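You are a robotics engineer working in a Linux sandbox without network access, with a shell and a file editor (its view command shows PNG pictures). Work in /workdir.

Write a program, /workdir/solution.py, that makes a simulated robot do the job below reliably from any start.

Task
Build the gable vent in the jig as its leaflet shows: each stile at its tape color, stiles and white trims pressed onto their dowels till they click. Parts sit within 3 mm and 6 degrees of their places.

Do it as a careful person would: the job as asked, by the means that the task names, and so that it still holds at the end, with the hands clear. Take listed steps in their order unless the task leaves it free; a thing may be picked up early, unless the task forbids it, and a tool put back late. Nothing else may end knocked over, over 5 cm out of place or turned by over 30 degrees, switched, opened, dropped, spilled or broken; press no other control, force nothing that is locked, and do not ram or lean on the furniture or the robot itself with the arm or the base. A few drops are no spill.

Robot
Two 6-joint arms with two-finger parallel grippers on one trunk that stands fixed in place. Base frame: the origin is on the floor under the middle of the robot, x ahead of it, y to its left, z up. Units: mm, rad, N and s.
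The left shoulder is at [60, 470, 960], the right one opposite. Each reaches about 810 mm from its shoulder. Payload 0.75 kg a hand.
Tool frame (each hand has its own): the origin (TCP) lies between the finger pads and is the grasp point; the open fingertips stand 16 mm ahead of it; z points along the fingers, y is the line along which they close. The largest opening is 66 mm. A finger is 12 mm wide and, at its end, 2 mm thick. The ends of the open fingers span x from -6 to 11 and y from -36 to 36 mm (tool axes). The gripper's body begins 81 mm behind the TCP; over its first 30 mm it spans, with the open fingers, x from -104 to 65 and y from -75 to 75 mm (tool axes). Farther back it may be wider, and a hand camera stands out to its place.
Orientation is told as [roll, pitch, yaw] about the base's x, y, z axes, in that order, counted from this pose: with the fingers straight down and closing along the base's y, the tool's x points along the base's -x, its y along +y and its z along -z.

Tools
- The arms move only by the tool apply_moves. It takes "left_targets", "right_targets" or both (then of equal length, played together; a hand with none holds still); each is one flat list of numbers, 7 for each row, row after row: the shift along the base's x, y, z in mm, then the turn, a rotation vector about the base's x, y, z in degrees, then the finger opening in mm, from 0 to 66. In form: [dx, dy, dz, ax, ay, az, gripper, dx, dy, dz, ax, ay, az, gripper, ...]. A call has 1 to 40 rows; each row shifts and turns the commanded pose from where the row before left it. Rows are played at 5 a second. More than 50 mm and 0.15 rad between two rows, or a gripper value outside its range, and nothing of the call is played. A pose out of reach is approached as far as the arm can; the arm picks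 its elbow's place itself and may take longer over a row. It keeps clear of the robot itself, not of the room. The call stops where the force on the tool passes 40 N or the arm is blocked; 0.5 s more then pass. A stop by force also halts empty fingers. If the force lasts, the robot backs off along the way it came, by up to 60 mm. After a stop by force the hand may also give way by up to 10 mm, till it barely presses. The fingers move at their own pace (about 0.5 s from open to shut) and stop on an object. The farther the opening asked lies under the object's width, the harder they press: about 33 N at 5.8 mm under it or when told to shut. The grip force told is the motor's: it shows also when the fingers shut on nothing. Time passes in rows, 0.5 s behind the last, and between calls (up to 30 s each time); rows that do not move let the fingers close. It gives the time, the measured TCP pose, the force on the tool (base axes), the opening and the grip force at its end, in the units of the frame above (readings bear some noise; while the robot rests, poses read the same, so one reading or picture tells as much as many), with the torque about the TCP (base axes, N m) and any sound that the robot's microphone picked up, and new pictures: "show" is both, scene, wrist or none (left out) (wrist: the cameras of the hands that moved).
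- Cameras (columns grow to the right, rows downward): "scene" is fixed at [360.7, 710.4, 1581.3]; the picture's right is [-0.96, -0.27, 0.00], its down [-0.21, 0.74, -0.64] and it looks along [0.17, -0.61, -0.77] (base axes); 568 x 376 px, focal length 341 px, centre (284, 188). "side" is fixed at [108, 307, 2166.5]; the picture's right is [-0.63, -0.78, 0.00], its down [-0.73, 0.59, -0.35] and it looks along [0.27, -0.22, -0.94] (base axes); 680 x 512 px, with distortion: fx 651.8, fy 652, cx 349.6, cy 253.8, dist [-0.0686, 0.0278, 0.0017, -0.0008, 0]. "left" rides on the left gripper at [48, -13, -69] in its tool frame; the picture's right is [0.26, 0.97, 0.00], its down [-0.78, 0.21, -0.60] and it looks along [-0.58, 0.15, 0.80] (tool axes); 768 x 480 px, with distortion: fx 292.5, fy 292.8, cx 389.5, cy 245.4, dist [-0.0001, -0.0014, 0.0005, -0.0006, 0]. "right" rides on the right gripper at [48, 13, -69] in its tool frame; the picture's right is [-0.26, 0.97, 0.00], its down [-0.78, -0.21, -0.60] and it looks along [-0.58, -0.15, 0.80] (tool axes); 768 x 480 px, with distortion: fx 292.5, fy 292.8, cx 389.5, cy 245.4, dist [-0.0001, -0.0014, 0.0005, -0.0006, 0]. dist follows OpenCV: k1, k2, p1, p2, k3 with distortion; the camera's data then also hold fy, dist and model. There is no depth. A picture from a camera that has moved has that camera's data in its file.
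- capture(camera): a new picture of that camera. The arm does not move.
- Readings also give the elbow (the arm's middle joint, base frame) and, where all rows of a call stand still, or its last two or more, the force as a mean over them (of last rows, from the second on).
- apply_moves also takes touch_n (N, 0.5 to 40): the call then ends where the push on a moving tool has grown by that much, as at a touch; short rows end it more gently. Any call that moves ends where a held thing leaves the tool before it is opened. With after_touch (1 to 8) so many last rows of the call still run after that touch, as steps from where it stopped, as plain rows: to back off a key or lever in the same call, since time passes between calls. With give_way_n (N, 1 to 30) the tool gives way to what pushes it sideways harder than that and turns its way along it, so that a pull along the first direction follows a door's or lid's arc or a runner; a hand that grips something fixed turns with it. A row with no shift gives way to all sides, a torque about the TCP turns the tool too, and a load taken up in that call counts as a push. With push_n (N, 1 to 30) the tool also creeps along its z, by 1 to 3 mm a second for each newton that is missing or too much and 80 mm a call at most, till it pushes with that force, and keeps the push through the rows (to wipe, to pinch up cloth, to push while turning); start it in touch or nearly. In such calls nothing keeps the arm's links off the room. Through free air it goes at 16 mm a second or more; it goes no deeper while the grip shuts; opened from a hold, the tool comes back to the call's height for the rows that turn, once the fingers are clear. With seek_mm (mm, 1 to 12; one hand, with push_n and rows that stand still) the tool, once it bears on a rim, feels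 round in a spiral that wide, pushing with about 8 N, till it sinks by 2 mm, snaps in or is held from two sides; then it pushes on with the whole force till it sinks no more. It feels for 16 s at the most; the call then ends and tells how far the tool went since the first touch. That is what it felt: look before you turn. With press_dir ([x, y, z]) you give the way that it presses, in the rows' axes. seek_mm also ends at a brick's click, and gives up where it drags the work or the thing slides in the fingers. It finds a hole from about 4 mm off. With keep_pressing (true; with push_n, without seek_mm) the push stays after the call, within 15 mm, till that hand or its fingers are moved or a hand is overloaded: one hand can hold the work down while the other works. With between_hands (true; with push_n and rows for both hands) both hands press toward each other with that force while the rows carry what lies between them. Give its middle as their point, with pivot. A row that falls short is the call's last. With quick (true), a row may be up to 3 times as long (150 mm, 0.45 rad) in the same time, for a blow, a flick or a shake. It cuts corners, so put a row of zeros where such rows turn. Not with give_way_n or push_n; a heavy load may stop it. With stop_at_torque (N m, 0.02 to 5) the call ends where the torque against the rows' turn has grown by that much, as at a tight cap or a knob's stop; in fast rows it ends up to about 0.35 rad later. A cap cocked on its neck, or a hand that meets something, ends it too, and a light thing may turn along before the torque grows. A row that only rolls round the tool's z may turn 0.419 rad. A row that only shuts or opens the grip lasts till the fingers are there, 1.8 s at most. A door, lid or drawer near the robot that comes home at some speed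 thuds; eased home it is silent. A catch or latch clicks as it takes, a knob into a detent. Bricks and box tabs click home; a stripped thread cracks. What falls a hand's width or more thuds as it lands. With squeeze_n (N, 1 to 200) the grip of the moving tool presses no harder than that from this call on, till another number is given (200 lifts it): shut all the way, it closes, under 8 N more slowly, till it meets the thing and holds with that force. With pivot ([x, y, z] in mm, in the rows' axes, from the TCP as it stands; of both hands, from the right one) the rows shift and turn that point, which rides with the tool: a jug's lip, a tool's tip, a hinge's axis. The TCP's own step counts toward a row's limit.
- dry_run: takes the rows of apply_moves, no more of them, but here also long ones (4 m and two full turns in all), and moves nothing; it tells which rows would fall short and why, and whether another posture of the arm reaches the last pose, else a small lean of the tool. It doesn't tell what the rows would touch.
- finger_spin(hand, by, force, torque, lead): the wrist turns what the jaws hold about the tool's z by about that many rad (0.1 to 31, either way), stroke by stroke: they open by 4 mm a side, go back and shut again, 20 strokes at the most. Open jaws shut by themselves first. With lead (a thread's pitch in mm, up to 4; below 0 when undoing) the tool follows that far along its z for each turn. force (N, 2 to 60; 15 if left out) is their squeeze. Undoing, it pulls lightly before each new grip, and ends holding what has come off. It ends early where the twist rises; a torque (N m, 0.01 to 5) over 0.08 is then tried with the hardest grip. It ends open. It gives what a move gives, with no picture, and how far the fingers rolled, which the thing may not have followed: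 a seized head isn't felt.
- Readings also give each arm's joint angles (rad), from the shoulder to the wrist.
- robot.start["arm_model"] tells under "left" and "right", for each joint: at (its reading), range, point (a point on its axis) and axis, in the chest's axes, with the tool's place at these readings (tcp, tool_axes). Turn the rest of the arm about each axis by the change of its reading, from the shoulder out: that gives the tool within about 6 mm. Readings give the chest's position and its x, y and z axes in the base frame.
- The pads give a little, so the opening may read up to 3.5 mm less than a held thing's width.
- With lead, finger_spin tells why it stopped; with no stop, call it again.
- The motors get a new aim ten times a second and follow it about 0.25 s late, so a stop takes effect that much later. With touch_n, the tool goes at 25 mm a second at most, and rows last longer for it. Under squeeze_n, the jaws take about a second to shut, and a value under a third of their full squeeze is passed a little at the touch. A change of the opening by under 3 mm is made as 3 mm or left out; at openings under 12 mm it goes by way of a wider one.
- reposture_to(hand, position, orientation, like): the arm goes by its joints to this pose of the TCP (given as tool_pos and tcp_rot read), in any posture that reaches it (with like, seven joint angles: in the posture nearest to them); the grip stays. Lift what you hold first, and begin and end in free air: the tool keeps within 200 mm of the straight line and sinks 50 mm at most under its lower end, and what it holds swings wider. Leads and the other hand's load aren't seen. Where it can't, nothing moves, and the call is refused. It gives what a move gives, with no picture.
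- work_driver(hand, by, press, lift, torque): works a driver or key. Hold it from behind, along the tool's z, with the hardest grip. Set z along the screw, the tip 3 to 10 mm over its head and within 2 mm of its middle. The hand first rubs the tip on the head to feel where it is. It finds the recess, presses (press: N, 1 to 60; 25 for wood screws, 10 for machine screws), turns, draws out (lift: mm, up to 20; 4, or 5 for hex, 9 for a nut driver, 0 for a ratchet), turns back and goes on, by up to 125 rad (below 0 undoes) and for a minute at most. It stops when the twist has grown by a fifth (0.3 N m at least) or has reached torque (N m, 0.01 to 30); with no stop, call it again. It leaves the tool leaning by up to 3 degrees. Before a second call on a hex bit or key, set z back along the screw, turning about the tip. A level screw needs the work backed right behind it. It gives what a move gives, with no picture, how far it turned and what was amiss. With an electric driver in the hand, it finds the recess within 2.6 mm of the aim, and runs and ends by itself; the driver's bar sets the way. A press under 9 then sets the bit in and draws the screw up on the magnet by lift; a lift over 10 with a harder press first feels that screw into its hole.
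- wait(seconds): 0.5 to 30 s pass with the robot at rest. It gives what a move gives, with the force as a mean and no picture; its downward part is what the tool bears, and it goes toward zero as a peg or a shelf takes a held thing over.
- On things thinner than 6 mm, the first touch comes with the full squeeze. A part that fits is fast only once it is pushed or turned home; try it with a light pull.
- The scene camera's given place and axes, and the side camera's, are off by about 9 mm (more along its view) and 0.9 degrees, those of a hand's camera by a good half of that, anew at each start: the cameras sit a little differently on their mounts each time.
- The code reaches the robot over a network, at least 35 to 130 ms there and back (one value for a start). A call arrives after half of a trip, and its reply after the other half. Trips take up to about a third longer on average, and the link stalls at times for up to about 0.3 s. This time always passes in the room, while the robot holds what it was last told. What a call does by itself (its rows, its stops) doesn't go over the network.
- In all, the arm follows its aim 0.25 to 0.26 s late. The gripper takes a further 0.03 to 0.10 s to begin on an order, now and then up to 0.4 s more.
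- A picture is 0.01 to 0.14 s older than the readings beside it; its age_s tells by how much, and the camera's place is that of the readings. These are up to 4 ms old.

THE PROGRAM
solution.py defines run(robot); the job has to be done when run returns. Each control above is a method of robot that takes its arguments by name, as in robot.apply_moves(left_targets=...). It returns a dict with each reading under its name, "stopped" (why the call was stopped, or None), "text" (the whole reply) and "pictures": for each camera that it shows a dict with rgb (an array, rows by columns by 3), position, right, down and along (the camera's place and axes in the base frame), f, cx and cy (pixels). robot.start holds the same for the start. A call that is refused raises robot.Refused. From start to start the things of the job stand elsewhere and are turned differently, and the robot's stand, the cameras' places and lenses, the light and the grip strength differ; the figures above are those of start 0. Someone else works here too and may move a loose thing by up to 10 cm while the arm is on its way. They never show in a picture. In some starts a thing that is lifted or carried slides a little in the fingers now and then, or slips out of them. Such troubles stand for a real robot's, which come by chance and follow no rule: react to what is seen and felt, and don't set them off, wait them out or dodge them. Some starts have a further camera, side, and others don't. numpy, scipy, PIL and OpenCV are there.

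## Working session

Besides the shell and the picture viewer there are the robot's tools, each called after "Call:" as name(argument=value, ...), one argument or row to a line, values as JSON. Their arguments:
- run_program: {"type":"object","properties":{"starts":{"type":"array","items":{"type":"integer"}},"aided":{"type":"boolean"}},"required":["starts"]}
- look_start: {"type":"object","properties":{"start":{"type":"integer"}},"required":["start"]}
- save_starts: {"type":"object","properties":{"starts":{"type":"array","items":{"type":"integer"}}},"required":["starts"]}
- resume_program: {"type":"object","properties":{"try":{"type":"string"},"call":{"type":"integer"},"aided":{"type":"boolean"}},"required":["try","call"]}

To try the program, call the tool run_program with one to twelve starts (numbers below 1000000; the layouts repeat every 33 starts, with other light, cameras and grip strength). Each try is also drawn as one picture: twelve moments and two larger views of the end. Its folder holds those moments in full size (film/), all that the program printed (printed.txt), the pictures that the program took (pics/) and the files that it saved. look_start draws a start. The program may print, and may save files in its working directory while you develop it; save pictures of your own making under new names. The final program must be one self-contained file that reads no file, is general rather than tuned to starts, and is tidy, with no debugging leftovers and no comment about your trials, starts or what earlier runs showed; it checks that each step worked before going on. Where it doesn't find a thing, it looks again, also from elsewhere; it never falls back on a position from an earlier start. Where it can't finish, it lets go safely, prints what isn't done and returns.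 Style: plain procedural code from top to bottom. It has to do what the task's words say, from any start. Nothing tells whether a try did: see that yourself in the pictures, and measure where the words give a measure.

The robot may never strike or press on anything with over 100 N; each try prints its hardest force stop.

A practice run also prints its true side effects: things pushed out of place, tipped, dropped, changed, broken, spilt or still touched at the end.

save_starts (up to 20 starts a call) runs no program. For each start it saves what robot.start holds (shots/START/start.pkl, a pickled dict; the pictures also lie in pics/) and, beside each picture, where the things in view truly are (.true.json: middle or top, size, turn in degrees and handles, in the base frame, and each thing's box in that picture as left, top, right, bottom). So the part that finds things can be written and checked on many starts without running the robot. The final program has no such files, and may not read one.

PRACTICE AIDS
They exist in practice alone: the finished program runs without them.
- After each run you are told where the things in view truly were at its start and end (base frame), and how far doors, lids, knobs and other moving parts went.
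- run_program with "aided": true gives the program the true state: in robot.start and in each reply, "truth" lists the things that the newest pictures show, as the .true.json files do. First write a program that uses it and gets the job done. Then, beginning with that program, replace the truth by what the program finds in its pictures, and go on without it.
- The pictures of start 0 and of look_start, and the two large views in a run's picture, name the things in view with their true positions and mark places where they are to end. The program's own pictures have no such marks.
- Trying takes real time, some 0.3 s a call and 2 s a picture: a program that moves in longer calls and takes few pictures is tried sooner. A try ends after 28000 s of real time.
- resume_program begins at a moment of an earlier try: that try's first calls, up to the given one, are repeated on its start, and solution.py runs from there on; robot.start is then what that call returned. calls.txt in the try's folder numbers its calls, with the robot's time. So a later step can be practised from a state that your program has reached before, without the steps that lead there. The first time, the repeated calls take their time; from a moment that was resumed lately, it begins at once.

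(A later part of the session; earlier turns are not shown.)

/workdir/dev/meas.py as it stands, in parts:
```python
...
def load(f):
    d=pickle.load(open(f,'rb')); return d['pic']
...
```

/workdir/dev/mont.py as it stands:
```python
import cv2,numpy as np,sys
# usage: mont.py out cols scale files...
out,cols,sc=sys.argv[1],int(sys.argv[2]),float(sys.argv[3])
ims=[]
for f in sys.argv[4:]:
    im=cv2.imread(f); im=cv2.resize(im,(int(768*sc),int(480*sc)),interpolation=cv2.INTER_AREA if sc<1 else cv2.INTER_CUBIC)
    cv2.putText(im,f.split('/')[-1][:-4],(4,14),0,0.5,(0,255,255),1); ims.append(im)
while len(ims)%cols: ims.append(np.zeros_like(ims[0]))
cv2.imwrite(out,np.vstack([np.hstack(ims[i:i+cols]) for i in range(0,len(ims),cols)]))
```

```bash
cd /workdir; cat dev/p1_geom.py dev/p2_shapes.py dev/p3_vision.py
```

```text
from types import SimpleNamespace as Bag

import cv2
import numpy as np
from scipy.spatial import ConvexHull
from scipy.spatial.transform import Rotation

# ---------------------------------------------------------------- poses (4 x 4, mm)

EX, EY, EZ = np.eye(3)


def unit(v):
    v = np.asarray(v, float)
    return v / np.maximum(np.linalg.norm(v, axis=-1, keepdims=True), 1e-12)


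def pose(R=None, p=(0, 0, 0)):
    T = np.eye(4)
    if R is not None:
        T[:3, :3] = R
    T[:3, 3] = p
    return T


def shift(x, y=None, z=None):
    return pose(None, x if y is None else (x, y, z))


def spin(axis, degrees):
    return pose(cv2.Rodrigues(unit(axis) * np.radians(degrees))[0])


def inv(T):
    return pose(T[:3, :3].T, -T[:3, :3].T @ T[:3, 3])


def carry(T, points):
    return np.asarray(points, float) @ T[:3, :3].T + T[:3, 3]


def rotvec(R):
    return Rotation.from_matrix(R[:3, :3]).as_rotvec()


def nudged(T, step, about):
    """T turned by step[3:] (rad) about a point and shifted by step[:3]."""
    R = cv2.Rodrigues(np.asarray(step[3:], float))[0]
    return pose(R, about - R @ about + step[:3]) @ T


def gap(A, B, at=(0, 0, 0)):
    """Distance (mm) at a point of the body and angle (degrees) between two poses."""
    return (np.linalg.norm(carry(A, at) - carry(B, at)),
            np.degrees(np.linalg.norm(rotvec(A[:3, :3] @ B[:3, :3].T))))


def heading(T):
    return np.degrees(np.arctan2(T[1, 0], T[0, 0]))


def flat(x, y, z, yaw):
    return shift(x, y, z) @ spin(EZ, yaw)


# ---------------------------------------------------------------- shapes of the parts
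# Each part has its origin in the middle of its underside, x along its length and z up.

WOOD, WHITE, BLUE, GREEN, PINE, DARK = range(6)
TABLE_Z = 740.0
FRAME_H = 14.0
STILE_H = 44.0
DOWEL_H = 10.0
SLAT_LEAN = 40.0
SLOT_X = (-60.0, -20.0, 20.0, 60.0, 100.0)
END_SLOT_X = 119.0
DOWEL_Y = 82.0


def box(x0, x1, y0, y1, z0, z1):
    return np.array([(x, y, z) for x in (x0, x1) for y in (y0, y1) for z in (z0, z1)], float)


def dowel(x, y, z, height=DOWEL_H):
    a = np.radians(np.arange(0, 360, 30))
    rings = ((3.0, z), (3.0, z + height - 1.2), (2.0, z + height))
    return np.array([(x + r * np.cos(t), y + r * np.sin(t), h) for r, h in rings for t in a])


def faces_of(points):
    eq = ConvexHull(points).equations
    return eq[np.unique(np.round(eq, 3) + 0.0, axis=0, return_index=True)[1]]


def inside(planes, points):
    return ((points @ planes[..., :3].transpose(0, 2, 1) + planes[:, None, :, 3]).max(2) < 0).any(0)


def build_shape(blocks, tapes=(), hidden=(), bevel=0.0):
    """Convex blocks (points, stuff) become points along the edges that a camera can see.

    Tapes are flat patches (corners, normal, stuff); hidden blocks only hide edges."""
    solids = [faces_of(p) for p, _ in blocks] + [faces_of(p) for p in hidden]
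    most = max(len(f) for f in solids)
    planes = np.array([np.vstack([f] + [f[:1]] * (most - len(f))) for f in solids])
    rows = []

    def line(a, b, n1, n2, stuff, radius):
        n = max(1, int(round(np.linalg.norm(b - a) / 2.0)))
        for t in (np.arange(n) + 0.5) / n:
            rows.append(np.r_[a + t * (b - a), unit(b - a), n1, n2, stuff, radius])

    for (points, stuff), faces in zip(blocks, solids):
        on = np.abs(points @ faces[:, :3].T + faces[:, 3]) < 1e-2
        for i in range(len(faces)):
            for j in range(i):
                ends = points[on[:, i] & on[:, j]]
                if len(ends) == 2:
                    line(*ends, faces[i, :3], faces[j, :3], stuff, 0.0 if stuff == PINE else bevel)
    r = np.array(rows)
    n1, n2 = r[:, 6:9], r[:, 9:12]
    bend = (n1 * n2).sum(1, keepdims=True)
    off1, off2 = unit(n2 - bend * n1), unit(n1 - bend * n2)
    buried = np.zeros(len(r), bool)
    for n, off in ((n1, off1), (n2, off2)):
        buried |= inside(planes, r[:, :3] + 0.1 * n - 0.3 * off)
    rows = list(r[~buried])
    for corners, normal, stuff in tapes:
        corners = np.array(corners, float)
        for a, b in zip(corners, np.roll(corners, -1, 0)):
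            out = unit(np.cross(b - a, normal))
            out *= np.sign(out @ (a - corners.mean(0)))
            line(a + 0.1 * normal, b + 0.1 * normal, normal, out, stuff, 0.0)
    r = np.array(rows)
    corners = np.vstack([p for p, stuff in blocks if stuff != PINE])
    return Bag(planes=planes, at=r[:, :3], along=r[:, 3:6], n1=r[:, 6:9], n2=r[:, 9:12],
               stuff=r[:, 12].astype(int), bevel=r[:, 13], lo=corners.min(0), hi=corners.max(0),
               stuff_of_body=blocks[0][1])


def patch(x0, x1, y0, y1, z):
    return [(x0, y0, z), (x1, y0, z), (x1, y1, z), (x0, y1, z)]


def frame_shape():
    blocks = [(box(-150, 150, *y, 0, FRAME_H), WOOD) for y in ((-105, -66), (66, 105))]
    blocks += [(box(*x, -66, 66, 0, FRAME_H), WOOD) for x in ((-150, -110), (110, 150))]
    blocks += [(dowel(x, y, FRAME_H, 12.0), PINE) for x in (-100, 60) for y in (-DOWEL_Y, DOWEL_Y)]
    hidden = [box(-110.2, 110.2, -66.2, 66.2, 0, FRAME_H - 6)]
    for sx in (-1, 1):
        for sy in (-1, 1):
            hidden.append(box(sx * 110, sx * 167, sy * 104.9, sy * 122, -1, 10))
            hidden.append(box(sx * 149.9, sx * 167, sy * 68, sy * 122, -1, 10))
    tapes = [(patch(-45, 5, s * 80, s * 103, FRAME_H), EZ, c) for s, c in ((-1, BLUE), (1, GREEN))]
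    return build_shape(blocks, tapes, hidden, bevel=0.8)


def stile_shape(colour):
    """The slots face +y on the blue stile and -y on the green one."""
    s = 1 if colour == BLUE else -1
    slope = np.tan(np.radians(SLAT_LEAN))
    walls = [[(-135, 0), (-135, 44)]]
    for x, half, lean, flare in ([(-END_SLOT_X, 6.5, 0, 2.0)] + [(x, 5.85, slope, 2.6) for x in SLOT_X]
                                 + [(END_SLOT_X, 6.5, 0, 2.0)]):
        for side in (-1, 1):
            foot = x + side * half
            walls.append([(foot, 0), (foot - 40 * lean, 40), (foot - 44 * lean + side * flare, 44)])
    walls.append([(135, 0), (135, 44)])
    blocks = [(box(-135, 135, -11 * s, 5 * s, 0, STILE_H), WOOD)]
    for left, right in zip(walls[::2], walls[1::2]):
        blocks.append((np.array([(x, y * s, z) for x, z in left + right for y in (5, 11)], float), WOOD))
    blocks += [(dowel(x, -3 * s, STILE_H), PINE) for x in (-80, 80)]
    side = [(x, -11 * s, z) for x, z in ((-45, 22), (5, 22), (5, 43), (-45, 43))]
    tapes = [(patch(-45, 5, -10.5 * s, 4.5 * s, STILE_H), EZ, colour), (side, -s * EY, colour)]
    return build_shape(blocks, tapes)


def plain_shape(length, width, height, stuff, dowels=()):
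    blocks = [(box(-length / 2, length / 2, -width / 2, width / 2, 0, height), stuff)]
    return build_shape(blocks + [(dowel(x, 0, height), PINE) for x in dowels], bevel=0.8)


SHAPES = {
    "frame": frame_shape(),
    "blue stile": stile_shape(BLUE),
    "green stile": stile_shape(GREEN),
    "end board": plain_shape(147, 12, 44, WOOD, (-35, 35)),
    "slat": plain_shape(146, 8, 49, WOOD),
    "long trim": plain_shape(278, 40, 18, WHITE),
    "short trim": plain_shape(122, 40, 18, WHITE),
}


# ---------------------------------------------------------------- pictures and edge fitting

def project(view, T, points):
    """Pixels and depths of base-frame points for a camera at T."""
    c = (points - T[:3, 3]) @ T[:3, :3]
    depth = c[..., 2]
    z = np.maximum(depth, 1.0)
    x, y = np.clip(c[..., 0] / z, -3, 3), np.clip(c[..., 1] / z, -3, 3)
    k1, k2, p1, p2 = view.dist[:4]
    r2 = np.minimum(x * x + y * y, view.widest)
    radial = 1 + k1 * r2 + k2 * r2 * r2
    xd = x * radial + 2 * p1 * x * y + p2 * (r2 + 2 * x * x)
    yd = y * radial + p1 * (r2 + 2 * y * y) + 2 * p2 * x * y
    return np.stack([view.fx * xd + view.cx, view.fy * yd + view.cy], -1), depth


def sample(image, pixels):
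    shape = pixels.shape[:-1]
    grid = pixels.reshape(shape[0], -1, 2).astype(np.float32)
    out = cv2.remap(image, grid[..., 0], grid[..., 1], cv2.INTER_LINEAR, borderMode=cv2.BORDER_CONSTANT)
    return out.reshape(shape + image.shape[2:])


def ramp(x, low, high):
    return np.clip((x - low) / (high - low), 0, 1)


def make_view(picture):
    """A picture with its lens, its pose as told, and maps of brightness, tint and kind of stuff."""
    rgb = picture["rgb"].astype(np.float32)
    h, w = rgb.shape[:2]
    u, _, vt = np.linalg.svd(np.column_stack([picture[k] for k in ("right", "down", "along")]))
    view = Bag(rgb=picture["rgb"], fx=picture["f"], fy=picture.get("fy", picture["f"]), w=w, h=h,
               cx=picture["cx"], cy=picture["cy"], dist=np.array(picture.get("dist", np.zeros(5)), float),
               told=pose(u @ vt, picture["position"]), free=np.ones((h, w), np.float32))
    view.T = view.told.copy()
    view.widest = 1.3 * (w * w + h * h) / (4 * view.fx ** 2)
    soft = np.log(cv2.GaussianBlur(rgb, (0, 0), 1.1) + 6)
    red, yellow = soft[..., 0] - soft[..., 1], soft[..., 1] - soft[..., 2]
    light = soft.mean(2)
    grey = (light > 4.1) & (light < 5.45) & (red > -0.05) & (red < 0.24) & (yellow > -0.05) & (yellow < 0.33)
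    cast = (np.median(red[grey]), np.median(yellow[grey])) if grey.sum() > 5000 else (0.09, 0.15)
    red, yellow = red - cast[0], yellow - cast[1]
    view.light, view.red, view.yellow = light, red, yellow
    wood = ramp(red + 0.3 * yellow, 0.12, 0.24)
    view.stuff = np.dstack([
        wood,
        (1 - wood) * ramp(light, 4.0, 4.5) * (1 - ramp(np.abs(red), 0.15, 0.25)),
        ramp(-yellow, 0.25, 0.4) * ramp(-red, 0.15, 0.3),
        ramp(-red, 0.25, 0.4) * ramp(yellow, 0.05, 0.2),
        ramp(red + yellow, 0.02, 0.12) * ramp(light, 3.8, 4.2),
        (1 - wood) * (1 - ramp(light, 4.5, 4.9))]).astype(np.float32)
    view.feature = np.dstack([np.sqrt(cv2.GaussianBlur(rgb, (0, 0), 0.6).mean(2) + 6) / 5.5,
                              1.6 * red, 0.8 * yellow]).astype(np.float32)
    return view


def hidden_by(planes, eye, points):
    """Which points lie behind one of the convex blocks, seen from the eye."""
    start = planes[..., :3] @ eye + planes[..., 3] + 0.25
    rate = (points - eye) @ planes[..., :3].transpose(0, 2, 1)
    t = -start[:, None, :] / np.where(np.abs(rate) < 1e-9, 1e-9, rate)
    enter = np.where(rate < 0, t, 0).max(2)
    leave = np.where(rate >= 0, t, 1).min(2)
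    return (enter < np.minimum(leave, 1)).any(0)


def visible_edges(view, body, bodies, spacing=4.0):
    """The edge points of a body that the view should show, in the body's own axes."""
    s = body.shape
    eye = carry(inv(body.T), view.T[:3, 3])
    ray = unit(eye - s.at)
    f1, f2 = (s.n1 * ray).sum(1), (s.n2 * ray).sum(1)
    taped = (s.stuff == BLUE) | (s.stuff == GREEN)
    outline = (f1 > 0) != (f2 > 0)
    crease = (np.minimum(f1, f2) > 0.12) & ((s.n1 * s.n2).sum(1) < 0.5) & (s.stuff < PINE)
    keep = np.where(taped, f1 > 0.15, outline | crease)
    out = unit(np.cross(s.along, ray))
    out *= np.sign((out * np.where(taped[:, None], s.n2, s.n1 + s.n2)).sum(1))[:, None]
    round_off = np.where(outline[:, None], out, unit(s.n1 + s.n2)) - s.n1 - s.n2
    at = s.at + s.bevel[:, None] * round_off
    pixels, depth = project(view, view.T, carry(body.T, at))
    step = np.linalg.norm(project(view, view.T, carry(body.T, at + 2 * s.along))[0] - pixels, axis=1)
    keep &= (depth > 15) & (step > 0.4) & (sample(view.free, pixels[:, None])[:, 0] > 0.99)
    keep &= (np.arange(len(at)) * 0.618034) % 1 < step / spacing
    index = np.flatnonzero(keep)
    for other in bodies:
        if len(index):
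            to_other = inv(other.T) @ body.T
            lifted = s.at[index] + 0.2 * out[index]
            index = index[~hidden_by(other.shape.planes, carry(to_other, eye), carry(to_other, lifted))]
    return Bag(view=view, body=body, at=at[index], along=s.along[index], out=out[index],
               stuff=s.stuff[index], outline=(outline | taped)[index],
               weight=np.clip(step[index] / spacing, 1, 2.5))


def search_edges(e, reach):
    """For each edge point: places across the edge where the picture has a fitting step, with scores."""
    view, T = e.view, e.body.T
    e.pixel = project(view, view.T, carry(T, e.at))[0]
    tangent = unit(project(view, view.T, carry(T, e.at + 0.5 * e.along))[0] - e.pixel)
    e.normal = np.column_stack([-tangent[:, 1], tangent[:, 0]])
    outward = project(view, view.T, carry(T, e.at + 0.5 * e.out))[0] - e.pixel
    e.normal *= np.where((e.normal * outward).sum(1) < 0, -1, 1)[:, None]
    offsets = np.arange(-reach - 3, reach + 4.0)
    across = e.pixel[:, None] + offsets[None, :, None] * e.normal[:, None]
    strips = [sample(view.feature, across + k * tangent[:, None]) for k in (-2.5, -1, 1, 2.5)]
    profile = np.mean(strips, 0)
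    size = np.linalg.norm(profile[:, 2:] - profile[:, :-2], axis=2)
    lengthwise = np.linalg.norm(strips[0] - strips[3], axis=2)[:, 1:-1]
    left, mid, right = size[:, 1:-3], size[:, 2:-2], size[:, 3:-1]
    peak = (mid > left) & (mid >= right)
    e.offset = offsets[3:-3] + np.clip(0.5 * (right - left) / np.maximum(2 * mid - left - right, 1e-6), -0.5, 0.5)
    own = np.zeros(across.shape[:2], np.float32)
    for stuff in np.unique(e.stuff):
        rows = e.stuff == stuff
        own[rows] = sample(np.ascontiguousarray(view.stuff[..., stuff]), across[rows])
    inner, outer = np.maximum(own[:, :-6], own[:, 1:-5]), own[:, 6:]
    brighter = ramp(profile[:, 1:-5, 0] - profile[:, 5:-1, 0], -0.05, 0.1)
    darker = ramp(profile[:, 5:-1, 0] - profile[:, 1:-5, 0], 0.05, 0.4)
    contrast = np.select([e.stuff[:, None] == WHITE, e.stuff[:, None] == DARK],
                         [0.2 + 0.8 * brighter, darker], 1 - 0.45 * outer)
    likely = inner * np.where(e.outline[:, None], contrast, 0.6 * outer)
    free = sample(view.free, across)
    strength = np.maximum(mid - 0.7 * lengthwise[:, 2:-2] - 0.015, 0)
    e.score = peak * likely * strength / (strength + 0.07) * (np.minimum(free[:, :-6], free[:, 6:]) > 0.99)


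def matched(e, width):
    """Distance to the likeliest steps near each edge point, and how much that match counts."""
    pixel = project(e.view, e.view.T, carry(e.body.T, e.at))[0]
    miss = e.offset - ((pixel - e.pixel) * e.normal).sum(1)[:, None]
    pull = e.score * np.exp(-0.5 * (miss / width) ** 2)
    total = (pull * e.score).sum(1)
    return (pull * e.score * miss).sum(1) / (total + 1e-9), pull.max(1)


def cross_matrix(v):
    return np.array([[0, -v[2], v[1]], [v[2], 0, -v[0]], [-v[1], v[0], 0]])


def tie(node, sigma, to=None, about=(0, 0, 0), expect=None):
    """A prior on a view's or body's pose, alone or relative to another one.

    sigma: mm along and degrees about the node's own axes, at its point `about`."""
    sigma = np.repeat(sigma, 3) if len(sigma) == 2 else np.array(sigma, float)
    expect = node.T if expect is None else expect
    return Bag(node=node, to=to, T=expect.copy() if to is None else inv(to.T) @ expect,
               about=np.array(about, float), sigma=np.r_[sigma[:3], np.radians(sigma[3:])])


def fit(views, bodies, ties, widths=(8, 5, 3, 1.5, 1.0), others=()):
    """Moves the tied views and bodies till the bodies' edges lie on the pictures' edges.

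    Gives for each body the share and number of its edge points that found a match."""
    nodes = list({id(t.node): t.node for t in ties}.values())
    slot = {id(n): slice(6 * i, 6 * i + 6) for i, n in enumerate(nodes)}
    centre = np.mean([b.T[:3, 3] for b in bodies], 0)
    edges, H, strain = [], np.eye(6 * len(nodes)), 0.0
    for stage, width in enumerate(widths):
        if stage % 2 == 0:
            edges = [visible_edges(v, b, list(bodies) + list(others), 4.0 if width < 4 else 7.0)
                     for v in views for b in bodies if id(v) in slot or id(b) in slot]
            edges = [e for e in edges if len(e.at)]
        for e in edges:
            search_edges(e, int(2.5 * width + 2))
        for _ in range(4):
            H, g, strain = np.zeros((6 * len(nodes),) * 2), np.zeros(6 * len(nodes)), 0.0
            for e in edges:
                miss, weight = matched(e, width)
                X = carry(e.body.T, e.at)
                base = project(e.view, e.view.T, X)[0]
                slope = np.column_stack([((project(e.view, e.view.T, X + 0.1 * a)[0] - base) * e.normal).sum(1)
                                         for a in np.eye(3)]) * 10
                J = np.zeros((len(X), len(g)))
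                for node, sign in ((e.body, 1), (e.view, -1)):
                    if id(node) in slot:
                        J[:, slot[id(node)]] = sign * np.hstack([slope, np.cross(X - centre, slope)])
                weight = weight * e.weight / (3.0 * width) ** 2 * 2
                H += J.T @ (J * weight[:, None])
                g += J.T @ (weight * miss)
            for t in ties:
                want = t.T if t.to is None else t.to.T @ t.T
                at, axes = carry(t.node.T, t.about), want[:3, :3].T
                miss = np.r_[axes @ (carry(want, t.about) - at), axes @ rotvec(want @ inv(t.node.T))] / t.sigma
                rate = np.block([[axes, -axes @ cross_matrix(at - centre)], [np.zeros((3, 3)), axes]])
                J = np.zeros((6, len(g)))
                for node, sign in ((t.node, 1), (t.to, -1)):
                    if id(node) in slot:
                        J[:, slot[id(node)]] = sign * rate / t.sigma[:, None]
                H += J.T @ J
                g += J.T @ miss
                strain += miss @ miss
            step = np.linalg.solve(H, g)
            for n in nodes:
                n.T = nudged(n.T, step[slot[id(n)]], centre)
    result = Bag(edges=edges, strain=strain, spread=np.linalg.inv(H), slot=slot, centre=centre, total=0.0)
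    for e in edges:
        e.hit = matched(e, 1.2)[1]
        result.total += (e.hit * e.weight).sum()
    return result


def support(result, body=None, view=None):
    """Share and number of edge points that were found again in the pictures."""
    hits = [e.hit > 0.12 for e in result.edges if (body is None or e.body is body) and (view is None or e.view is view)]
    hits = np.concatenate(hits) if hits else np.zeros(0)
    return hits.sum() / max(len(hits), 1), int(hits.sum())
```

```bash
cd /workdir; cat dev/kin.py dev/explib.py dev/env.py dev/dbg.py; cat tmp/t8.py; cat tmp/t4.py
```

```text
import numpy as np
from scipy.spatial.transform import Rotation as Rot
R0=np.diag([-1.,1.,-1.])
def Rx(a): c,s=np.cos(a),np.sin(a); return np.array([[1,0,0],[0,c,-s],[0,s,c]])
def Ry(a): c,s=np.cos(a),np.sin(a); return np.array([[c,0,s],[0,1,0],[-s,0,c]])
def Rz(a): c,s=np.cos(a),np.sin(a); return np.array([[c,-s,0],[s,c,0],[0,0,1]])
SH={'left':np.array([60,470,960.]),'right':np.array([60,-470,960.])}
SG={'left':-1,'right':1}
def fk(h,q):
    q=[q[0],q[1],q[3],q[4],q[5],q[6]] if len(q)==7 else q
    s=SG[h]
    A=Rz(s*q[0])@Ry(q[1]); e=SH[h]+A@[60,0,300]
    A=A@Ry(q[2]); w=e+A@[0,0,300]
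    A=A@Rz(s*q[3])@Ry(q[4])@Rz(s*q[5])
    return w+A[:,2]*199.7,A
def ik(h,p,R):
    s=SG[h]; w=np.array(p)-199.7*R[:,2]-SH[h]
    r=np.hypot(w[0],w[1]); d=np.hypot(r,w[2]); L1=np.hypot(60,300); L2=300
    if d>L1+L2: return None
    q1=np.arctan2(w[1],w[0])
    up=np.arctan2(r,w[2])-np.arccos((L1*L1+d*d-L2*L2)/(2*L1*d))
    q2=up-np.arctan2(60,300)
    phi=np.arctan2(r-L1*np.sin(up),w[2]-L1*np.cos(up))
    M=(Rz(q1)@Ry(phi)).T@R
    q6=np.arccos(np.clip(M[2,2],-1,1)); q5=np.arctan2(M[1,2],M[0,2]); q7=np.arctan2(M[2,1],-M[2,0])
    return np.array([s*q1,q2,phi-q2,s*q5,q6,s*q7])
import numpy as np, pickle, time, cv2
from scipy.spatial.transform import Rotation as Rot
R0=np.diag([-1.,1.,-1.])
S={}
def rot(rpy): return Rot.from_euler('xyz',rpy).as_matrix()@R0
def rpy_of(R): return Rot.from_matrix(R@R0).as_euler('xyz')
def upd(r):
    for k,v in r.items():
        if k not in('pictures',): S[k]=v
    return r
def pose(h): return np.array(S[h+'_tool_pos'],float), rot(S[h+'_tcp_rot'])
GR={'left':66,'right':66}
def rows_to(h,p,R,grip=None,step=40,rstep=7):
    p0,Rc=pose(h)
    d=np.array(p,float)-p0
    rv=np.degrees(Rot.from_matrix(R@Rc.T).as_rotvec())
    n=int(max(1,np.ceil(np.linalg.norm(d)/step),np.ceil(np.linalg.norm(rv)/rstep)))
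    if grip is not None: GR[h]=grip
    return [list(d/n)+list(rv/n)+[GR[h]]]*n
def go(robot,h,p,R,grip=None,step=40,rstep=7,**kw):
    rows=rows_to(h,p,R,grip,step,rstep)
    for i in range(0,len(rows),40):
        r=upd(robot.apply_moves(**{h+'_targets':[float(x) for row in rows[i:i+40] for x in row]},**kw))
        if r['stopped']: print('STOP',r['stopped']); break
    return r
N=[0]
def snap(robot,cam,name):
    r=robot.capture(camera=cam)
    pic=r['pictures'][cam]
    pickle.dump({'pic':pic,'S':dict(S),'truth':r.get('truth')},open(f'{name}.pkl','wb'))
    cv2.imwrite(f'{name}.png',pic['rgb'][:,:,::-1])
    return r
def D(*a): return rot(np.radians(a))
LIM=np.array([[-3.05,3.05],[-1.81,1.21],[0.3,3.1],[-3.05,3.05],[-1.83,2.19],[-3.03,3.03]])
def ok(q): return q is not None and np.all(q>LIM[:,0]) and np.all(q<LIM[:,1])
def goj(robot,h,p,R,grip=None,**kw):
    q1=ik(h,p,R)
    if not ok(q1): print('unreachable',h,p,q1); return None
    p0,Rc=pose(h); q0=np.array(S[h+'_joint angles'])[[0,1,3,4,5,6]]
    if grip is not None: GR[h]=grip
    if np.abs(q1-q0).max()>3.5: print('big swing',q0,q1)
    n=1
    while True:
        P=[(p0,Rc)]+[fk(h,q0+(q1-q0)*i/n) for i in range(1,n+1)]
        rows=[list(b[0]-a[0])+list(np.degrees(Rot.from_matrix(b[1]@a[1].T).as_rotvec()))+[GR[h]] for a,b in zip(P,P[1:])]
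        if all(np.linalg.norm(r[:3])<45 and np.linalg.norm(r[3:6])<8.3 for r in rows): break
        n+=1
    for i in range(0,len(rows),40):
        r=upd(robot.apply_moves(**{h+'_targets':[float(x) for row in rows[i:i+40] for x in row]},**kw))
        if r['stopped']: print('STOP',r['stopped']); break
    return r
def camT(h):
    s=1 if h=='left' else -1
    M=np.array([[0.26*s,0.97,0],[-0.78,0.21*s,-0.60],[-0.58,0.15*s,0.80]]).T
    u,_,vt=np.linalg.svd(M); return np.array([48,-13*s,-69.]),u@vt
def look(robot,h,cp,tg,down,name,grip=None,up=0):
    cp=np.array(cp,float); a=np.array(tg)-cp; a/=np.linalg.norm(a)
    d=np.array(down,float); d-=a*(a@d); d/=np.linalg.norm(d)
    Rc=np.column_stack([np.cross(d,a),d,a])@Rx(-np.radians(up)); t,M=camT(h)
    R=Rc@M.T; p=cp-R@t
    if goj(robot,h,p,R,grip) is not None: snap(robot,h,name)
def grip(robot,h,g,**kw):
    GR[h]=g
    return upd(robot.apply_moves(**{h+'_targets':[0,0,0,0,0,0,g]*2},**kw))
def brief(h): print(h,S['time'],S[h+'_tool_pos'],np.degrees(S[h+'_tcp_rot']).round(1),'F',S[h+'_wrist_force'],'op',S[h+'_opening'],S[h+'_grip_force'])
import glob,pickle,time,json,sys
for _f in sorted(glob.glob('/workdir/dev/p[0-9]_*.py'))+['/workdir/dev/dbg.py']:
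    exec(compile(open(_f).read(),_f,'exec'))
np.set_printoptions(precision=2,suppress=True,linewidth=160)
def ld(f): return pickle.load(open(f,'rb'))
def overlay(view, res=None, bodies=(), sc=1.0, crop=None):
    im=view.rgb[:,:,::-1].copy()
    im=np.where(view.free[...,None]>0.99,im,im//2+np.array([40,0,0],np.uint8))
    im=cv2.resize(im,None,fx=sc,fy=sc,interpolation=cv2.INTER_CUBIC)
    es=[e for e in res.edges if e.view is view] if res is not None else [visible_edges(view,b,bodies) for b in bodies]
    for e in es:
        if not len(e.at): continue
        px=project(view,view.T,carry(e.body.T,e.at))[0]
        hit=getattr(e,'hit',np.ones(len(px)))
        for p,hh in zip(px,hit):
            q=(p+0.5)*sc-0.5
            cv2.circle(im,(int(q[0]*16),int(q[1]*16)),int(16*0.8),(255,255,0) if hh>0.12 else (255,0,255),-1,cv2.LINE_AA,4)
    if crop: im=im[int(crop[1]*sc):int(crop[3]*sc),int(crop[0]*sc):int(crop[2]*sc)]
    return im
def grid(ims,cols):
    ims=list(ims)
    while len(ims)%cols: ims.append(np.zeros_like(ims[0]))
    return np.vstack([np.hstack(ims[i:i+cols]) for i in range(0,len(ims),cols)])
R0=np.diag([-1.,1,-1])
def tool_of(S,h): return pose(Rotation.from_euler('xyz',S[h+'_tcp_rot']).as_matrix()@R0,S[h+'_tool_pos'])
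def edge_report(results,body_shape,minn=60,thr=0.0):
    G={}
    for r in results:
        for e in r.edges:
            if e.body.shape is not body_shape: continue
            search_edges(e,6); miss,w=matched(e,1.8)
            X=e.at; base=project(e.view,e.view.T,carry(e.body.T,X))[0]
            sl=np.column_stack([((project(e.view,e.view.T,carry(e.body.T,X+0.1*a))[0]-base)*e.normal).sum(1) for a in np.eye(3)])*10
            for i in range(len(X)):
                if w[i]<0.15: continue
                a=e.along[i]*np.sign(e.along[i][np.argmax(np.abs(e.along[i]))]); p=X[i]-a*(a@X[i])
                k=(int(e.stuff[i]),tuple(np.round(a,1)+0.),tuple(np.round(p/2)*2+0.)) if e.stuff[i]!=PINE else (4,(0,0,0),tuple(np.round(X[i][:2]/20)*20+0.))
                G.setdefault(k,[]).append((sl[i],miss[i],w[i],p if e.stuff[i]!=PINE else X[i]))
    for k in sorted(G):
        g=G[k]
        if len(g)<minn: continue
        A=np.array([x[0]*x[2]**.5 for x in g]); b=np.array([x[1]*x[2]**.5 for x in g])
        d=np.linalg.solve(A.T@A+np.eye(3)*0.02*np.trace(A.T@A),A.T@b)
        if np.linalg.norm(d)>thr: print(k[0],np.array(k[1]),np.mean([x[3] for x in g],0).round(1),len(g),'move',d.round(2),'rms px',np.std(b-A@d).round(2))
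def plot(series,w=760,h=170,title='',lim=None):
    im=np.full((h,w,3),255,np.uint8); cols=[(0,0,220),(0,150,0),(220,0,0),(0,0,0),(200,0,200),(0,160,200)]
    lo,hi=lim or (min(np.nanmin(s) for s in series),max(np.nanmax(s) for s in series))
    Y=lambda v:(h-8-(np.asarray(v)-lo)/(hi-lo+1e-9)*(h-24))
    cv2.line(im,(0,int(Y(0))),(w,int(Y(0))),(200,200,200))
    for s,c in zip(series,cols):
        pts=np.column_stack([np.linspace(40,w-5,len(s)),Y(s)]).astype(np.int32); cv2.polylines(im,[pts],False,c,1,cv2.LINE_AA)
    cv2.putText(im,f'{hi:.1f} {title}',(0,12),0,0.4,(0,0,0)); cv2.putText(im,f'{lo:.1f}',(0,h-4),0,0.4,(0,0,0))
    return im
exec(open('dev/env.py').read())
from scipy.optimize import minimize
def fingers(g,a,b,tipx=6,tipy=2,c=0,zb=-15):
    bl=[]
    k=(16-zb)/56
    for s in(-1,1):
        P=[(x*tipx,s*(g/2+y),16) for x in(-1,1) for y in(0,tipy)]+[(x*(tipx+k*(a-tipx)),s*(g/2+y),zb) for x in(-1,1) for y in(c*k,tipy+k*(b-tipy))]
        bl.append((np.array(P,float),DARK))
    sh=build_shape(bl); keep=sh.at[:,2]>zb+0.1
    for f in('at','along','n1','n2','stuff','bevel'): setattr(sh,f,getattr(sh,f)[keep])
    return sh
sets=[]
for s in (2,12,16):
  for h in('left','right'):
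    D=[ld(f'runs/007_start{s}/{h}{i:02d}.pkl') for i in (2,9,14,20)]
    V=[make_view(d['pic']) for d in D]; X=inv(tool_of(D[0]['S'],h))@V[0].told
    for v in V: v.T=np.eye(4)
    sets.append((V,X,66,f'{s}{h}'))

def run(a,b,tx,ty,c,show=False):
    tot=0; ims=[]; rs=[]; sh=fingers(66,a,b,tx,ty,c,zb=-12)
    tip=sh.at[:,2]>15.9
    for f in('at','along','n1','n2','stuff','bevel'): setattr(sh,f,np.concatenate([getattr(sh,f)]+[getattr(sh,f)[tip]]*3))
    for V,X,g,n in sets:
        body=Bag(shape=sh,T=inv(X)); best=None
        for dz in (-5,5):
            body=Bag(shape=sh,T=inv(X)); t=tie(body,(6,0.5)); body.T=shift(0,0,dz)@body.T
            r=fit(V,[body],[t],widths=(16,10,6,3,1.5,1)); r.b=body
            if best is None or r.total>best.total: best=r
        r=best; body=r.b
        tot+=np.mean(np.concatenate([e.hit for e in r.edges]))-0.005*r.strain
        if show: print(n,support(r),(inv(body.T)[:3,3]-X[:3,3]),np.degrees(rotvec(inv(body.T)@inv(X)))); ims+=[overlay(V[0],r,sc=2,crop=(200,130,340,270)),overlay(V[0],r,sc=2,crop=(430,130,570,270))]
    if show: cv2.imwrite('tmp/a.png',grid(ims,4))
    return tot
x0=np.array([17,22,4.5,1.5,0])
r=minimize(lambda x:-run(*x),x0,method='Nelder-Mead',options=dict(maxfev=150,initial_simplex=x0+np.vstack([np.zeros(5),np.diag([-2,3,.5,.7,-1.5])])))
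print(r.x,r.fun); run(*r.x,show=True)
exec(open('dev/env.py').read())
exec(open('dev/kin.py').read().replace('R0=','R00='))
from scipy.optimize import least_squares
data=ld('tmp/armdata.pkl')
def FK(h,q): p,R=fk(h,q); return pose(R,p)
def P6(x): return pose(Rotation.from_rotvec(np.radians(x[3:6])).as_matrix(),x[:3])
def axes(h,q):
    T=FK(h,q); J=[]
    for i in range(6):
        d=q.copy(); d[i]+=1e-4; T2=FK(h,d); J.append(np.r_[T2[:3,3]-T[:3,3],rotvec(T2@inv(T))]/1e-4)
    return np.array(J).T
for s in (2,12,16):
  for h in('left','right'):
    D=[d for d in data if d['s']==s and d['h']==h]
    X0=inv(D[8]['tool'])@D[8]['told']
    for d in D: d['q6']=np.array(d['q'])[[0,1,3,4,5,6]]; d['J']=axes(h,d['q6'])
    def mk(mode,base):
        def pred(x,d):
            T=d['tool'] if base=='tool' else FK(h,d['q6']) if base=='fk' else d['told']@inv(X0)
            st=np.zeros(6)
            st+=np.r_[x[6:9],np.radians(x[9:12])]
            if mode>=1: st+=d['J']@np.radians(x[12:18])
            if mode>=2:
                dp=(T[:3,3]-[430,0,900])/100
                st[3:]+=np.radians(x[18:27].reshape(3,3)@dp); st[:3]+=x[27:36].reshape(3,3)@dp
            if mode>=3:
                st[3:]+=d['J'][3:]@np.radians(x[36:42])
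            return nudged(T,st,T[:3,3])@X0@P6(x)
        def res(x):
            o=[]
            for d in D:
                T=pred(x,d); o+=list(carry(T,(0,0,85))-carry(d['T'],(0,0,85)))+list(3*np.degrees(rotvec(T@inv(d['T']))))
            return np.r_[o,x*0.05]
        r=least_squares(res,np.zeros([12,18,36,42][mode]),loss='soft_l1'); e=r.fun[:6*len(D)].reshape(-1,6)
        return r.x,np.sqrt((e**2).mean(0))/[1,1,1,3,3,3]
    for mode,base in((0,'tool'),(1,'tool'),(1,'told'),(1,'fk'),(2,'tool')):
        x,e=mk(mode,base); print(s,h,mode,base,e, x[:18].round(1) if base=='tool' and mode<2 else '')
```

View /workdir/start0/pics/000_scene.png

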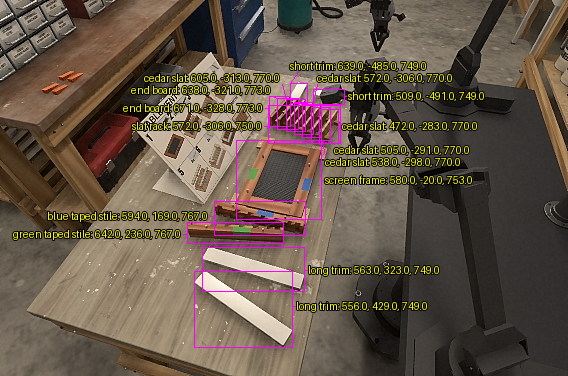

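View /workdir/start0/pics/000_side.png

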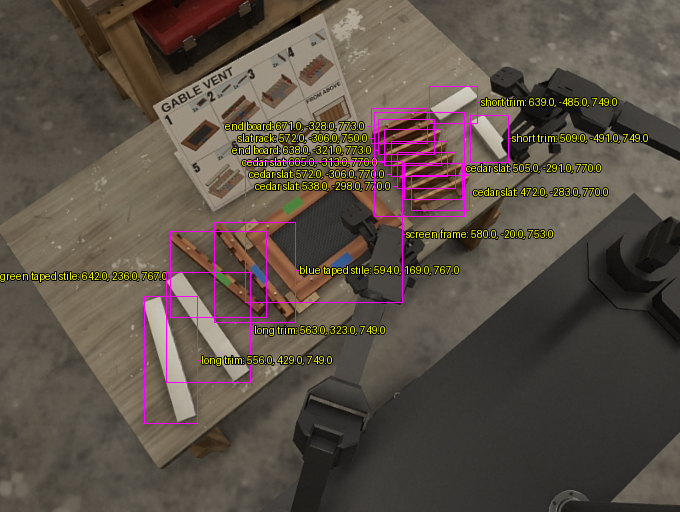

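```bash
cd /workdir; python3 -c "
import json,glob
d=json.load(open(glob.glob('shots/0/**/*side*.true.json',recursive=True)[0]))
print(json.dumps(d)[:3500])
"; ls shots/0 shots/0/* runs/006_start7 | head -80
```

```text
{"time_s": 0.0, "things": [{"name": "end board", "centre": [638.0, -321.0, 773.0], "size": [147.0, 12.0, 54.0], "yaw": -103.0, "tilt": 0, "foot_top_z": [746.0, 800.0], "box": [378, 119, 434, 154]}, {"name": "end board", "centre": [671.0, -328.0, 773.0], "size": [147.0, 12.0, 54.0], "yaw": -103.0, "tilt": 0, "foot_top_z": [746.0, 800.0], "box": [371, 108, 427, 143]}, {"name": "cedar slat", "centre": [472.0, -283.0, 770.0], "size": [146.0, 8.0, 49.0], "yaw": -103.0, "tilt": 0, "foot_top_z": [746.0, 795.0], "box": [411, 175, 469, 210]}, {"name": "cedar slat", "centre": [505.0, -291.0, 770.0], "size": [146.0, 8.0, 49.0], "yaw": -103.0, "tilt": 0, "foot_top_z": [746.0, 795.0], "box": [404, 163, 462, 199]}, {"name": "cedar slat", "centre": [538.0, -298.0, 770.0], "size": [146.0, 8.0, 49.0], "yaw": -103.0, "tilt": 0, "foot_top_z": [746.0, 795.0], "box": [397, 152, 455, 188]}, {"name": "cedar slat", "centre": [572.0, -306.0, 770.0], "size": [146.0, 8.0, 49.0], "yaw": -103.0, "tilt": 0, "foot_top_z": [746.0, 795.0], "box": [391, 141, 447, 176]}, {"name": "cedar slat", "centre": [605.0, -313.0, 770.0], "size": [146.0, 8.0, 49.0], "yaw": -103.0, "tilt": 0, "foot_top_z": [746.0, 795.0], "box": [384, 129, 441, 165]}, {"name": "blue taped stile", "centre": [594.0, 169.0, 767.0], "size": [270.0, 22.0, 54.0], "yaw": 0.0, "tilt": 0, "foot_top_z": [740.0, 794.0], "box": [214, 222, 295, 322]}, {"name": "green taped stile", "centre": [642.0, 236.0, 767.0], "size": [270.0, 22.0, 54.0], "yaw": 11.0, "tilt": 0, "foot_top_z": [740.0, 794.0], "box": [170, 231, 266, 317]}, {"name":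 "long trim", "centre": [563.0, 323.0, 749.0], "size": [278.0, 40.0, 18.0], "yaw": -3.0, "tilt": 0, "foot_top_z": [740.0, 758.0], "box": [166, 272, 250, 382]}, {"name": "long trim", "centre": [556.0, 429.0, 749.0], "size": [278.0, 40.0, 18.0], "yaw": 162.0, "tilt": 0, "foot_top_z": [740.0, 758.0], "box": [144, 296, 197, 423]}, {"name": "short trim", "centre": [509.0, -491.0, 749.0], "size": [122.0, 40.0, 18.0], "yaw": 172.0, "tilt": 0, "foot_top_z": [740.0, 758.0], "box": [470, 115, 508, 162]}, {"name": "short trim", "centre": [639.0, -485.0, 749.0], "size": [122.0, 40.0, 18.0], "yaw": -94.0, "tilt": 0, "foot_top_z": [740.0, 758.0], "box": [429, 86, 477, 123]}, {"name": "screen frame", "centre": [580.0, -20.0, 753.0], "size": [300.0, 210.0, 26.0], "yaw": -90.0, "tilt": 0, "foot_top_z": [740.0, 766.0], "box": [245, 161, 402, 302]}, {"name": "slat rack", "centre": [572.0, -306.0, 750.0], "size": [110.0, 250.0, 20.0], "yaw": -103.0, "tilt": 0, "foot_top_z": [740.0, 760.0], "box": [374, 112, 464, 216]}]}
shots/0/start.pkl

runs/006_start7:
calls.txt
end1.pkl
end1.png
end5.pkl
end5.png
end_held.pkl
end_held.png
end_pre.pkl
end_pre.png
film
film.png
green1.pkl
green1.png
green2.pkl
green2.png
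green3.pkl
green3.png
green4.pkl
green4.png
green5.pkl
green5.png
green6.pkl
green6.png
green7.pkl
green7.png
green_held.pkl
green_held.png
long5.pkl
long5.png
long6.pkl
long6.png
long7.pkl
long7.png
long_held.pkl
long_held.png
pics
printed.txt
short5.pkl
short5.png
short_held.pkl
short_held.png
short_pre.pkl
short_pre.png
solution.py

shots/0:
pics
start.pkl

shots/0/pics:
000_left.json
000_left.png
000_left.true.json
000_right.json
000_right.png
000_right.true.json
000_scene.json
000_scene.png
000_scene.true.json
000_side.json
000_side.png
000_side.true.json
```

```bash
cd /workdir; cat > dev/layouts.py <<'E'
import json,glob,numpy as np
def layout(s):
    seen={}
    for f in glob.glob(f'/workdir/shots/{s}/pics/*.true.json'):
        for t in json.load(open(f))['things']:
            seen[(t['name'],tuple(t['centre']))]=t
    return sorted(seen.values(),key=lambda t:(t['name'],t['centre'][0]))
if __name__=='__main__':
  for s in range(33):
    L=layout(s); g=lambda n:[t for t in L if t['name'].startswith(n)]
    f=lambda t:f"{t['centre'][0]:.0f},{t['centre'][1]:.0f},{t['yaw']:.0f}"
    print(s,'F',f(g('screen')[0])[:-4],'B',f(g('blue')[0]),'G',f(g('green')[0]),'L',*map(f,g('long')),'R',f(g('slat rack')[0]),'S',*map(f,g('short')), set(t['name'] for t in L)-{'end board','cedar slat','blue taped stile','green taped stile','long trim','short trim','screen frame','slat rack'} or '')
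E
python3 dev/layouts.py
```

```text
0 F 580,-20 B 594,169,0 G 642,236,11 L 556,429,162 563,323,-3 R 572,-306,-103 S 509,-491,172 639,-485,-94 
1 F 430,-20 B 437,195,-1 G 388,247,1 L 441,493,10 460,338,14 R 454,-292,-96 S 321,-501,34 682,-337,139 {'gable vent leaflet'}
2 F 480,30 B 483,212,1 G 441,293,0 L 509,376,12 517,487,-7 R 442,-240,-94 S 479,-398,-2 645,-375,15 
3 F 530,80 B 493,295,0 G 504,344,0 L 479,434,17 637,534,-176 R 531,-230,-93 S 413,-384,-43 689,-352,7 
4 F 530,80 B 483,273,-4 G 525,337,8 L 512,409,-2 611,533,17 R 535,-184,-88 S 449,-404,-143 619,-334,176 
5 F 580,30 B 707,239,-7 G 624,299,2 L 535,390,180 551,533,18 R 585,-242,-92 S 553,-364,10 572,-475,0 
6 F 480,80 B 484,305,0 G 480,344,0 L 533,407,5 650,523,16 R 516,-217,-94 S 355,-414,66 567,-419,36 
7 F 430,30 B 426,241,0 G 508,288,2 L 401,371,-4 568,501,-8 R 413,-237,-91 S 432,-420,176 615,-391,-1 {'gable vent leaflet'}
8 F 480,130 B 505,330,7 G 546,411,0 L 440,574,176 477,474,-4 R 458,-133,-93 S 358,-347,118 638,-306,126 
9 F 580,-20 B 545,180,-8 G 629,240,180 L 556,417,6 675,312,2 R 532,-276,-85 S 527,-526,-148 707,-428,62 
10 F 480,80 B 508,273,-7 G 679,350,-180 L 450,531,167 536,420,-1 R 516,-228,-98 S 399,-387,95 499,-431,-116 {'gable vent leaflet'}
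11 F 430,30 B 412,221,3 G 491,282,1 L 405,519,10 427,360,-7 R 419,-248,-86 S 354,-452,-51 641,-411,-173 
12 F 480,80 B 440,295,1 G 451,360,0 L 474,562,171 477,416,-3 R 459,-213,-84 S 393,-406,79 527,-346,-5 
13 F 530,30 B 541,244,-5 G 530,294,0 L 502,508,12 581,361,-6 R 546,-251,-110 S 461,-482,-94 584,-464,12 
14 F 480,-70 B 433,126,8 G 466,203,4 L 456,410,146 470,281,0 R 491,-376,-83 S 436,-530,153 699,-389,-142 
15 F 430,30 B 437,235,-3 G 388,295,1 L 423,388,-7 513,499,-17 R 441,-238,-86 S 418,-448,70 655,-392,-100 {'gable vent leaflet'}
16 F 480,30 B 472,229,-170 G 507,301,-4 L 460,390,6 511,569,-9 R 485,-252,-89 S 406,-440,105 601,-438,-64 
17 F 430,-20 B 414,184,1 G 469,237,-2 L 420,306,173 634,396,177 R 429,-299,-95 S 325,-444,49 632,-462,-80 {'gable vent leaflet'}
18 F 530,-20 B 626,170,-5 G 519,233,0 L 495,460,154 499,316,176 R 487,-289,-75 S 407,-492,121 681,-471,-103 
19 F 480,80 B 462,288,-3 G 475,356,-2 L 470,410,1 529,554,39 R 519,-234,-85 S 357,-398,-59 525,-390,179 
20 F 480,30 B 485,233,4 G 507,291,1 L 509,390,5 518,491,-167 R 516,-264,-77 S 426,-463,50 718,-453,13 
21 F 430,80 B 395,298,2 G 490,343,-1 L 386,554,-23 408,419,-2 R 392,-199,-86 S 408,-388,-127 655,-254,-4 
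22 F 480,-70 B 571,126,1 G 495,190,-1 L 502,247,3 560,363,20 R 456,-374,-96 S 384,-554,27 509,-559,-114 
23 F 430,30 B 390,243,-6 G 433,300,-3 L 393,362,176 398,494,26 R 421,-258,-102 S 326,-458,-130 607,-372,-76 
24 F 430,30 B 418,237,8 G 400,299,1 L 410,377,7 480,523,-155 R 460,-254,-83 S 359,-468,63 601,-396,13 
25 F 580,80 B 599,263,-1 G 609,340,-1 L 583,394,2 601,500,-8 R 540,-192,-80 S 517,-372,151 746,-279,-135 
26 F 580,30 B 575,218,4 G 576,295,2 L 608,357,-1 637,491,6 R 571,-233,-90 S 509,-438,-89 655,-452,117 
27 F 530,80 B 509,289,-7 G 524,356,1 L 492,562,142 494,412,0 R 479,-195,-98 S 450,-386,-46 648,-424,-40 
28 F 530,80 B 537,298,-1 G 546,352,2 L 604,442,-175 624,532,-2 R 483,-182,-91 S 487,-362,56 631,-389,136 
29 F 530,30 B 545,233,6 G 554,298,5 L 533,524,-167 598,390,-11 R 564,-231,-104 S 442,-461,65 734,-400,85 Traceback (most recent call last):
  File "/workdir/dev/layouts.py", line 12, in <module>
    print(s,'F',f(g('screen')[0])[:-4],'B',f(g('blue')[0]),'G',f(g('green')[0]),'L',*map(f,g('long')),'R',f(g('slat rack')[0]),'S',*map(f,g('short')), set(t['name'] for t in L)-{'end board','cedar slat','blue taped stile','green taped stile','long trim','short trim','screen frame','slat rack'} or '')
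                                                                                                            ~~~~~~~~~~~~~~^^^
IndexError: list index out of range
```

```bash
cd /workdir; python3 - <<'E'
import pickle,json,glob,numpy as np
for s in range(0,33,4):
    d=pickle.load(open(f'shots/{s}/start.pkl','rb'))
    print(s,d['chest position'],d['left_tool_pos'],d['right_tool_pos'],d['left_joint angles'],list(d['pictures']))
print(d.keys()); print(d['arm_model']['left'])
import sys; sys.path.insert(0,'dev')
from layouts import layout
for s in (1,7,10,11,15,17,21,23,24):
    L=layout(s)
    for t in L:
        if 'leaf' in t['name']: print(s,t, [x['centre'] for x in L if 'screen' in x['name']])
E
python3 dev/mont.py tmp/a.png 2 0.8 runs/006_start7/green_held.png runs/006_start7/green5.png runs/006_start7/end1.png runs/006_start7/long5.png runs/006_start7/short_pre.png runs/006_start7/end5.png
```

```text
0 [-0.0, 0.0, 959.9] [352.5, 13.9, 987.1] [359.0, -349.9, 1071.7] [1.0, 0.768, 0.0, 0.628, 0.0, 1.772, 0.995] ['scene', 'right', 'left', 'side']
4 [-0.0, 0.0, 960.1] [340.3, 93.6, 1023.7] [295.2, -746.7, 1032.6] [0.93, 0.41, 0.0, 1.121, 0.002, 1.635, 0.925] ['scene', 'right', 'left', 'side']
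8 [0.1, -0.0, 959.8] [332.8, 117.9, 993.8] [377.1, -178.4, 1004.3] [0.911, 0.323, 0.0, 1.354, 0.002, 1.489, 0.904] ['scene', 'right', 'left', 'side']
12 [0.1, 0.0, 960.0] [345.9, 70.8, 1001.2] [413.1, -249.0, 1025.5] [0.949, 0.497, 0.0, 1.054, 0.0, 1.613, 0.946] ['scene', 'right', 'left', 'side']
16 [-0.1, -0.0, 960.1] [351.7, 28.6, 995.0] [438.9, -377.7, 968.3] [0.986, 0.691, 0.0, 0.742, 0.0, 1.735, 0.983] ['scene', 'right', 'left', 'side']
20 [0.0, 0.0, 959.9] [351.0, 28.9, 992.2] [441.5, -343.9, 983.8] [0.988, 0.684, 0.0, 0.763, 0.0, 1.719, 0.979] ['scene', 'right', 'left', 'side']
24 [-0.1, -0.1, 959.9] [281.3, 66.3, 1064.2] [435.2, -313.2, 1020.4] [1.07, 0.391, 0.0, 1.014, 0.0, 1.761, 1.065] ['scene', 'right', 'left', 'side']
28 [-0.0, 0.1, 960.0] [393.1, 138.2, 970.4] [365.5, -201.1, 1005.9] [0.782, 0.424, 0.0, 1.276, 0.002, 1.468, 0.778] ['scene', 'right', 'left', 'side']
32 [0.1, 0.0, 960.1] [344.8, 74.6, 980.7] [371.6, -295.9, 1039.7] [0.948, 0.483, 0.0, 1.145, 0.0, 1.534, 0.944] ['scene', 'right', 'left', 'side']
dict_keys(['stopped', 'text', 'time', 'left_tool_pos', 'left_tcp_rot', 'left_wrist_force', 'left_ft_torque', 'left_opening', 'left_grip_force', 'left_joint angles', 'left_elbow', 'right_tool_pos', 'right_tcp_rot', 'right_wrist_force', 'right_ft_torque', 'right_opening', 'right_grip_force', 'right_joint angles', 'right_elbow', 'chest position', 'chest axes', 'pictures', 'arm_model'])
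{'at': [0.94719, 0.48398, 0.0, 1.14546, -0.0007, 1.53484, 0.9437], 'range': [[-3.05433, 3.05433], [-1.81514, 1.22173], [0.0, 0.0], [0.03491, 3.10669], [-3.05433, 3.05433], [-1.8326, 2.19911], [-3.05433, 3.05433]], 'point': [[60.0, 470.0, -48.0], [60.0, 470.0, 0.0], [60.0, 470.0, 0.0], [172.3, 313.9, 237.9], [288.9, 151.8, 226.2], [347.2, 70.8, 220.3], [345.9, 72.8, 115.6]], 'axis': [[0.0, 0.0, -1.0], [0.8118, 0.584, 0.0], [0.0, 0.0, 0.0], [0.8118, 0.584, 0.0], [-0.583, 0.8104, 0.0585], [0.8118, 0.584, 0.0008], [0.0125, -0.0187, 0.9997]], 'slides': [False, False, False, False, False, False, False], 'tcp': [344.8, 74.5, 20.6], 'tool_axes': [[-0.9999, 0.0025, 0.0117], [0.0027, 0.9998, 0.0187], [-0.0117, 0.0187, -0.9998]]}
1 {'name': 'gable vent leaflet', 'centre': [734.0, 71.0, 873.0], 'size': [420.0, 193.0, 265.0], 'yaw': -92.0, 'tilt': 0, 'foot_top_z': [740.0, 1005.0], 'box': [114, 295, 485, 496]} [[430.0, -20.0, 753.0]]
7 {'name': 'gable vent leaflet', 'centre': [698.0, -88.0, 873.0], 'size': [420.0, 193.0, 265.0], 'yaw': -96.0, 'tilt': 0, 'foot_top_z': [740.0, 1005.0], 'box': [-10, 240, 397, 496]} [[430.0, 30.0, 753.0]]
10 {'name': 'gable vent leaflet', 'centre': [775.0, 81.0, 873.0], 'size': [420.0, 193.0, 265.0], 'yaw': -89.0, 'tilt': 0, 'foot_top_z': [740.0, 1005.0], 'box': [99, 295, 440, 496]} [[480.0, 80.0, 753.0]]
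15 {'name': 'gable vent leaflet', 'centre': [730.0, -76.0, 873.0], 'size': [420.0, 193.0, 265.0], 'yaw': -103.0, 'tilt': 0, 'foot_top_z': [740.0, 1005.0], 'box': [31, 265, 405, 496]} [[430.0, 30.0, 753.0]]
17 {'name': 'gable vent leaflet', 'centre': [739.0, -41.0, 873.0], 'size': [420.0, 193.0, 265.0], 'yaw': -88.0, 'tilt': 0, 'foot_top_z': [740.0, 1005.0], 'box': [119, 304, 452, 496]} [[430.0, -20.0, 753.0]]
```

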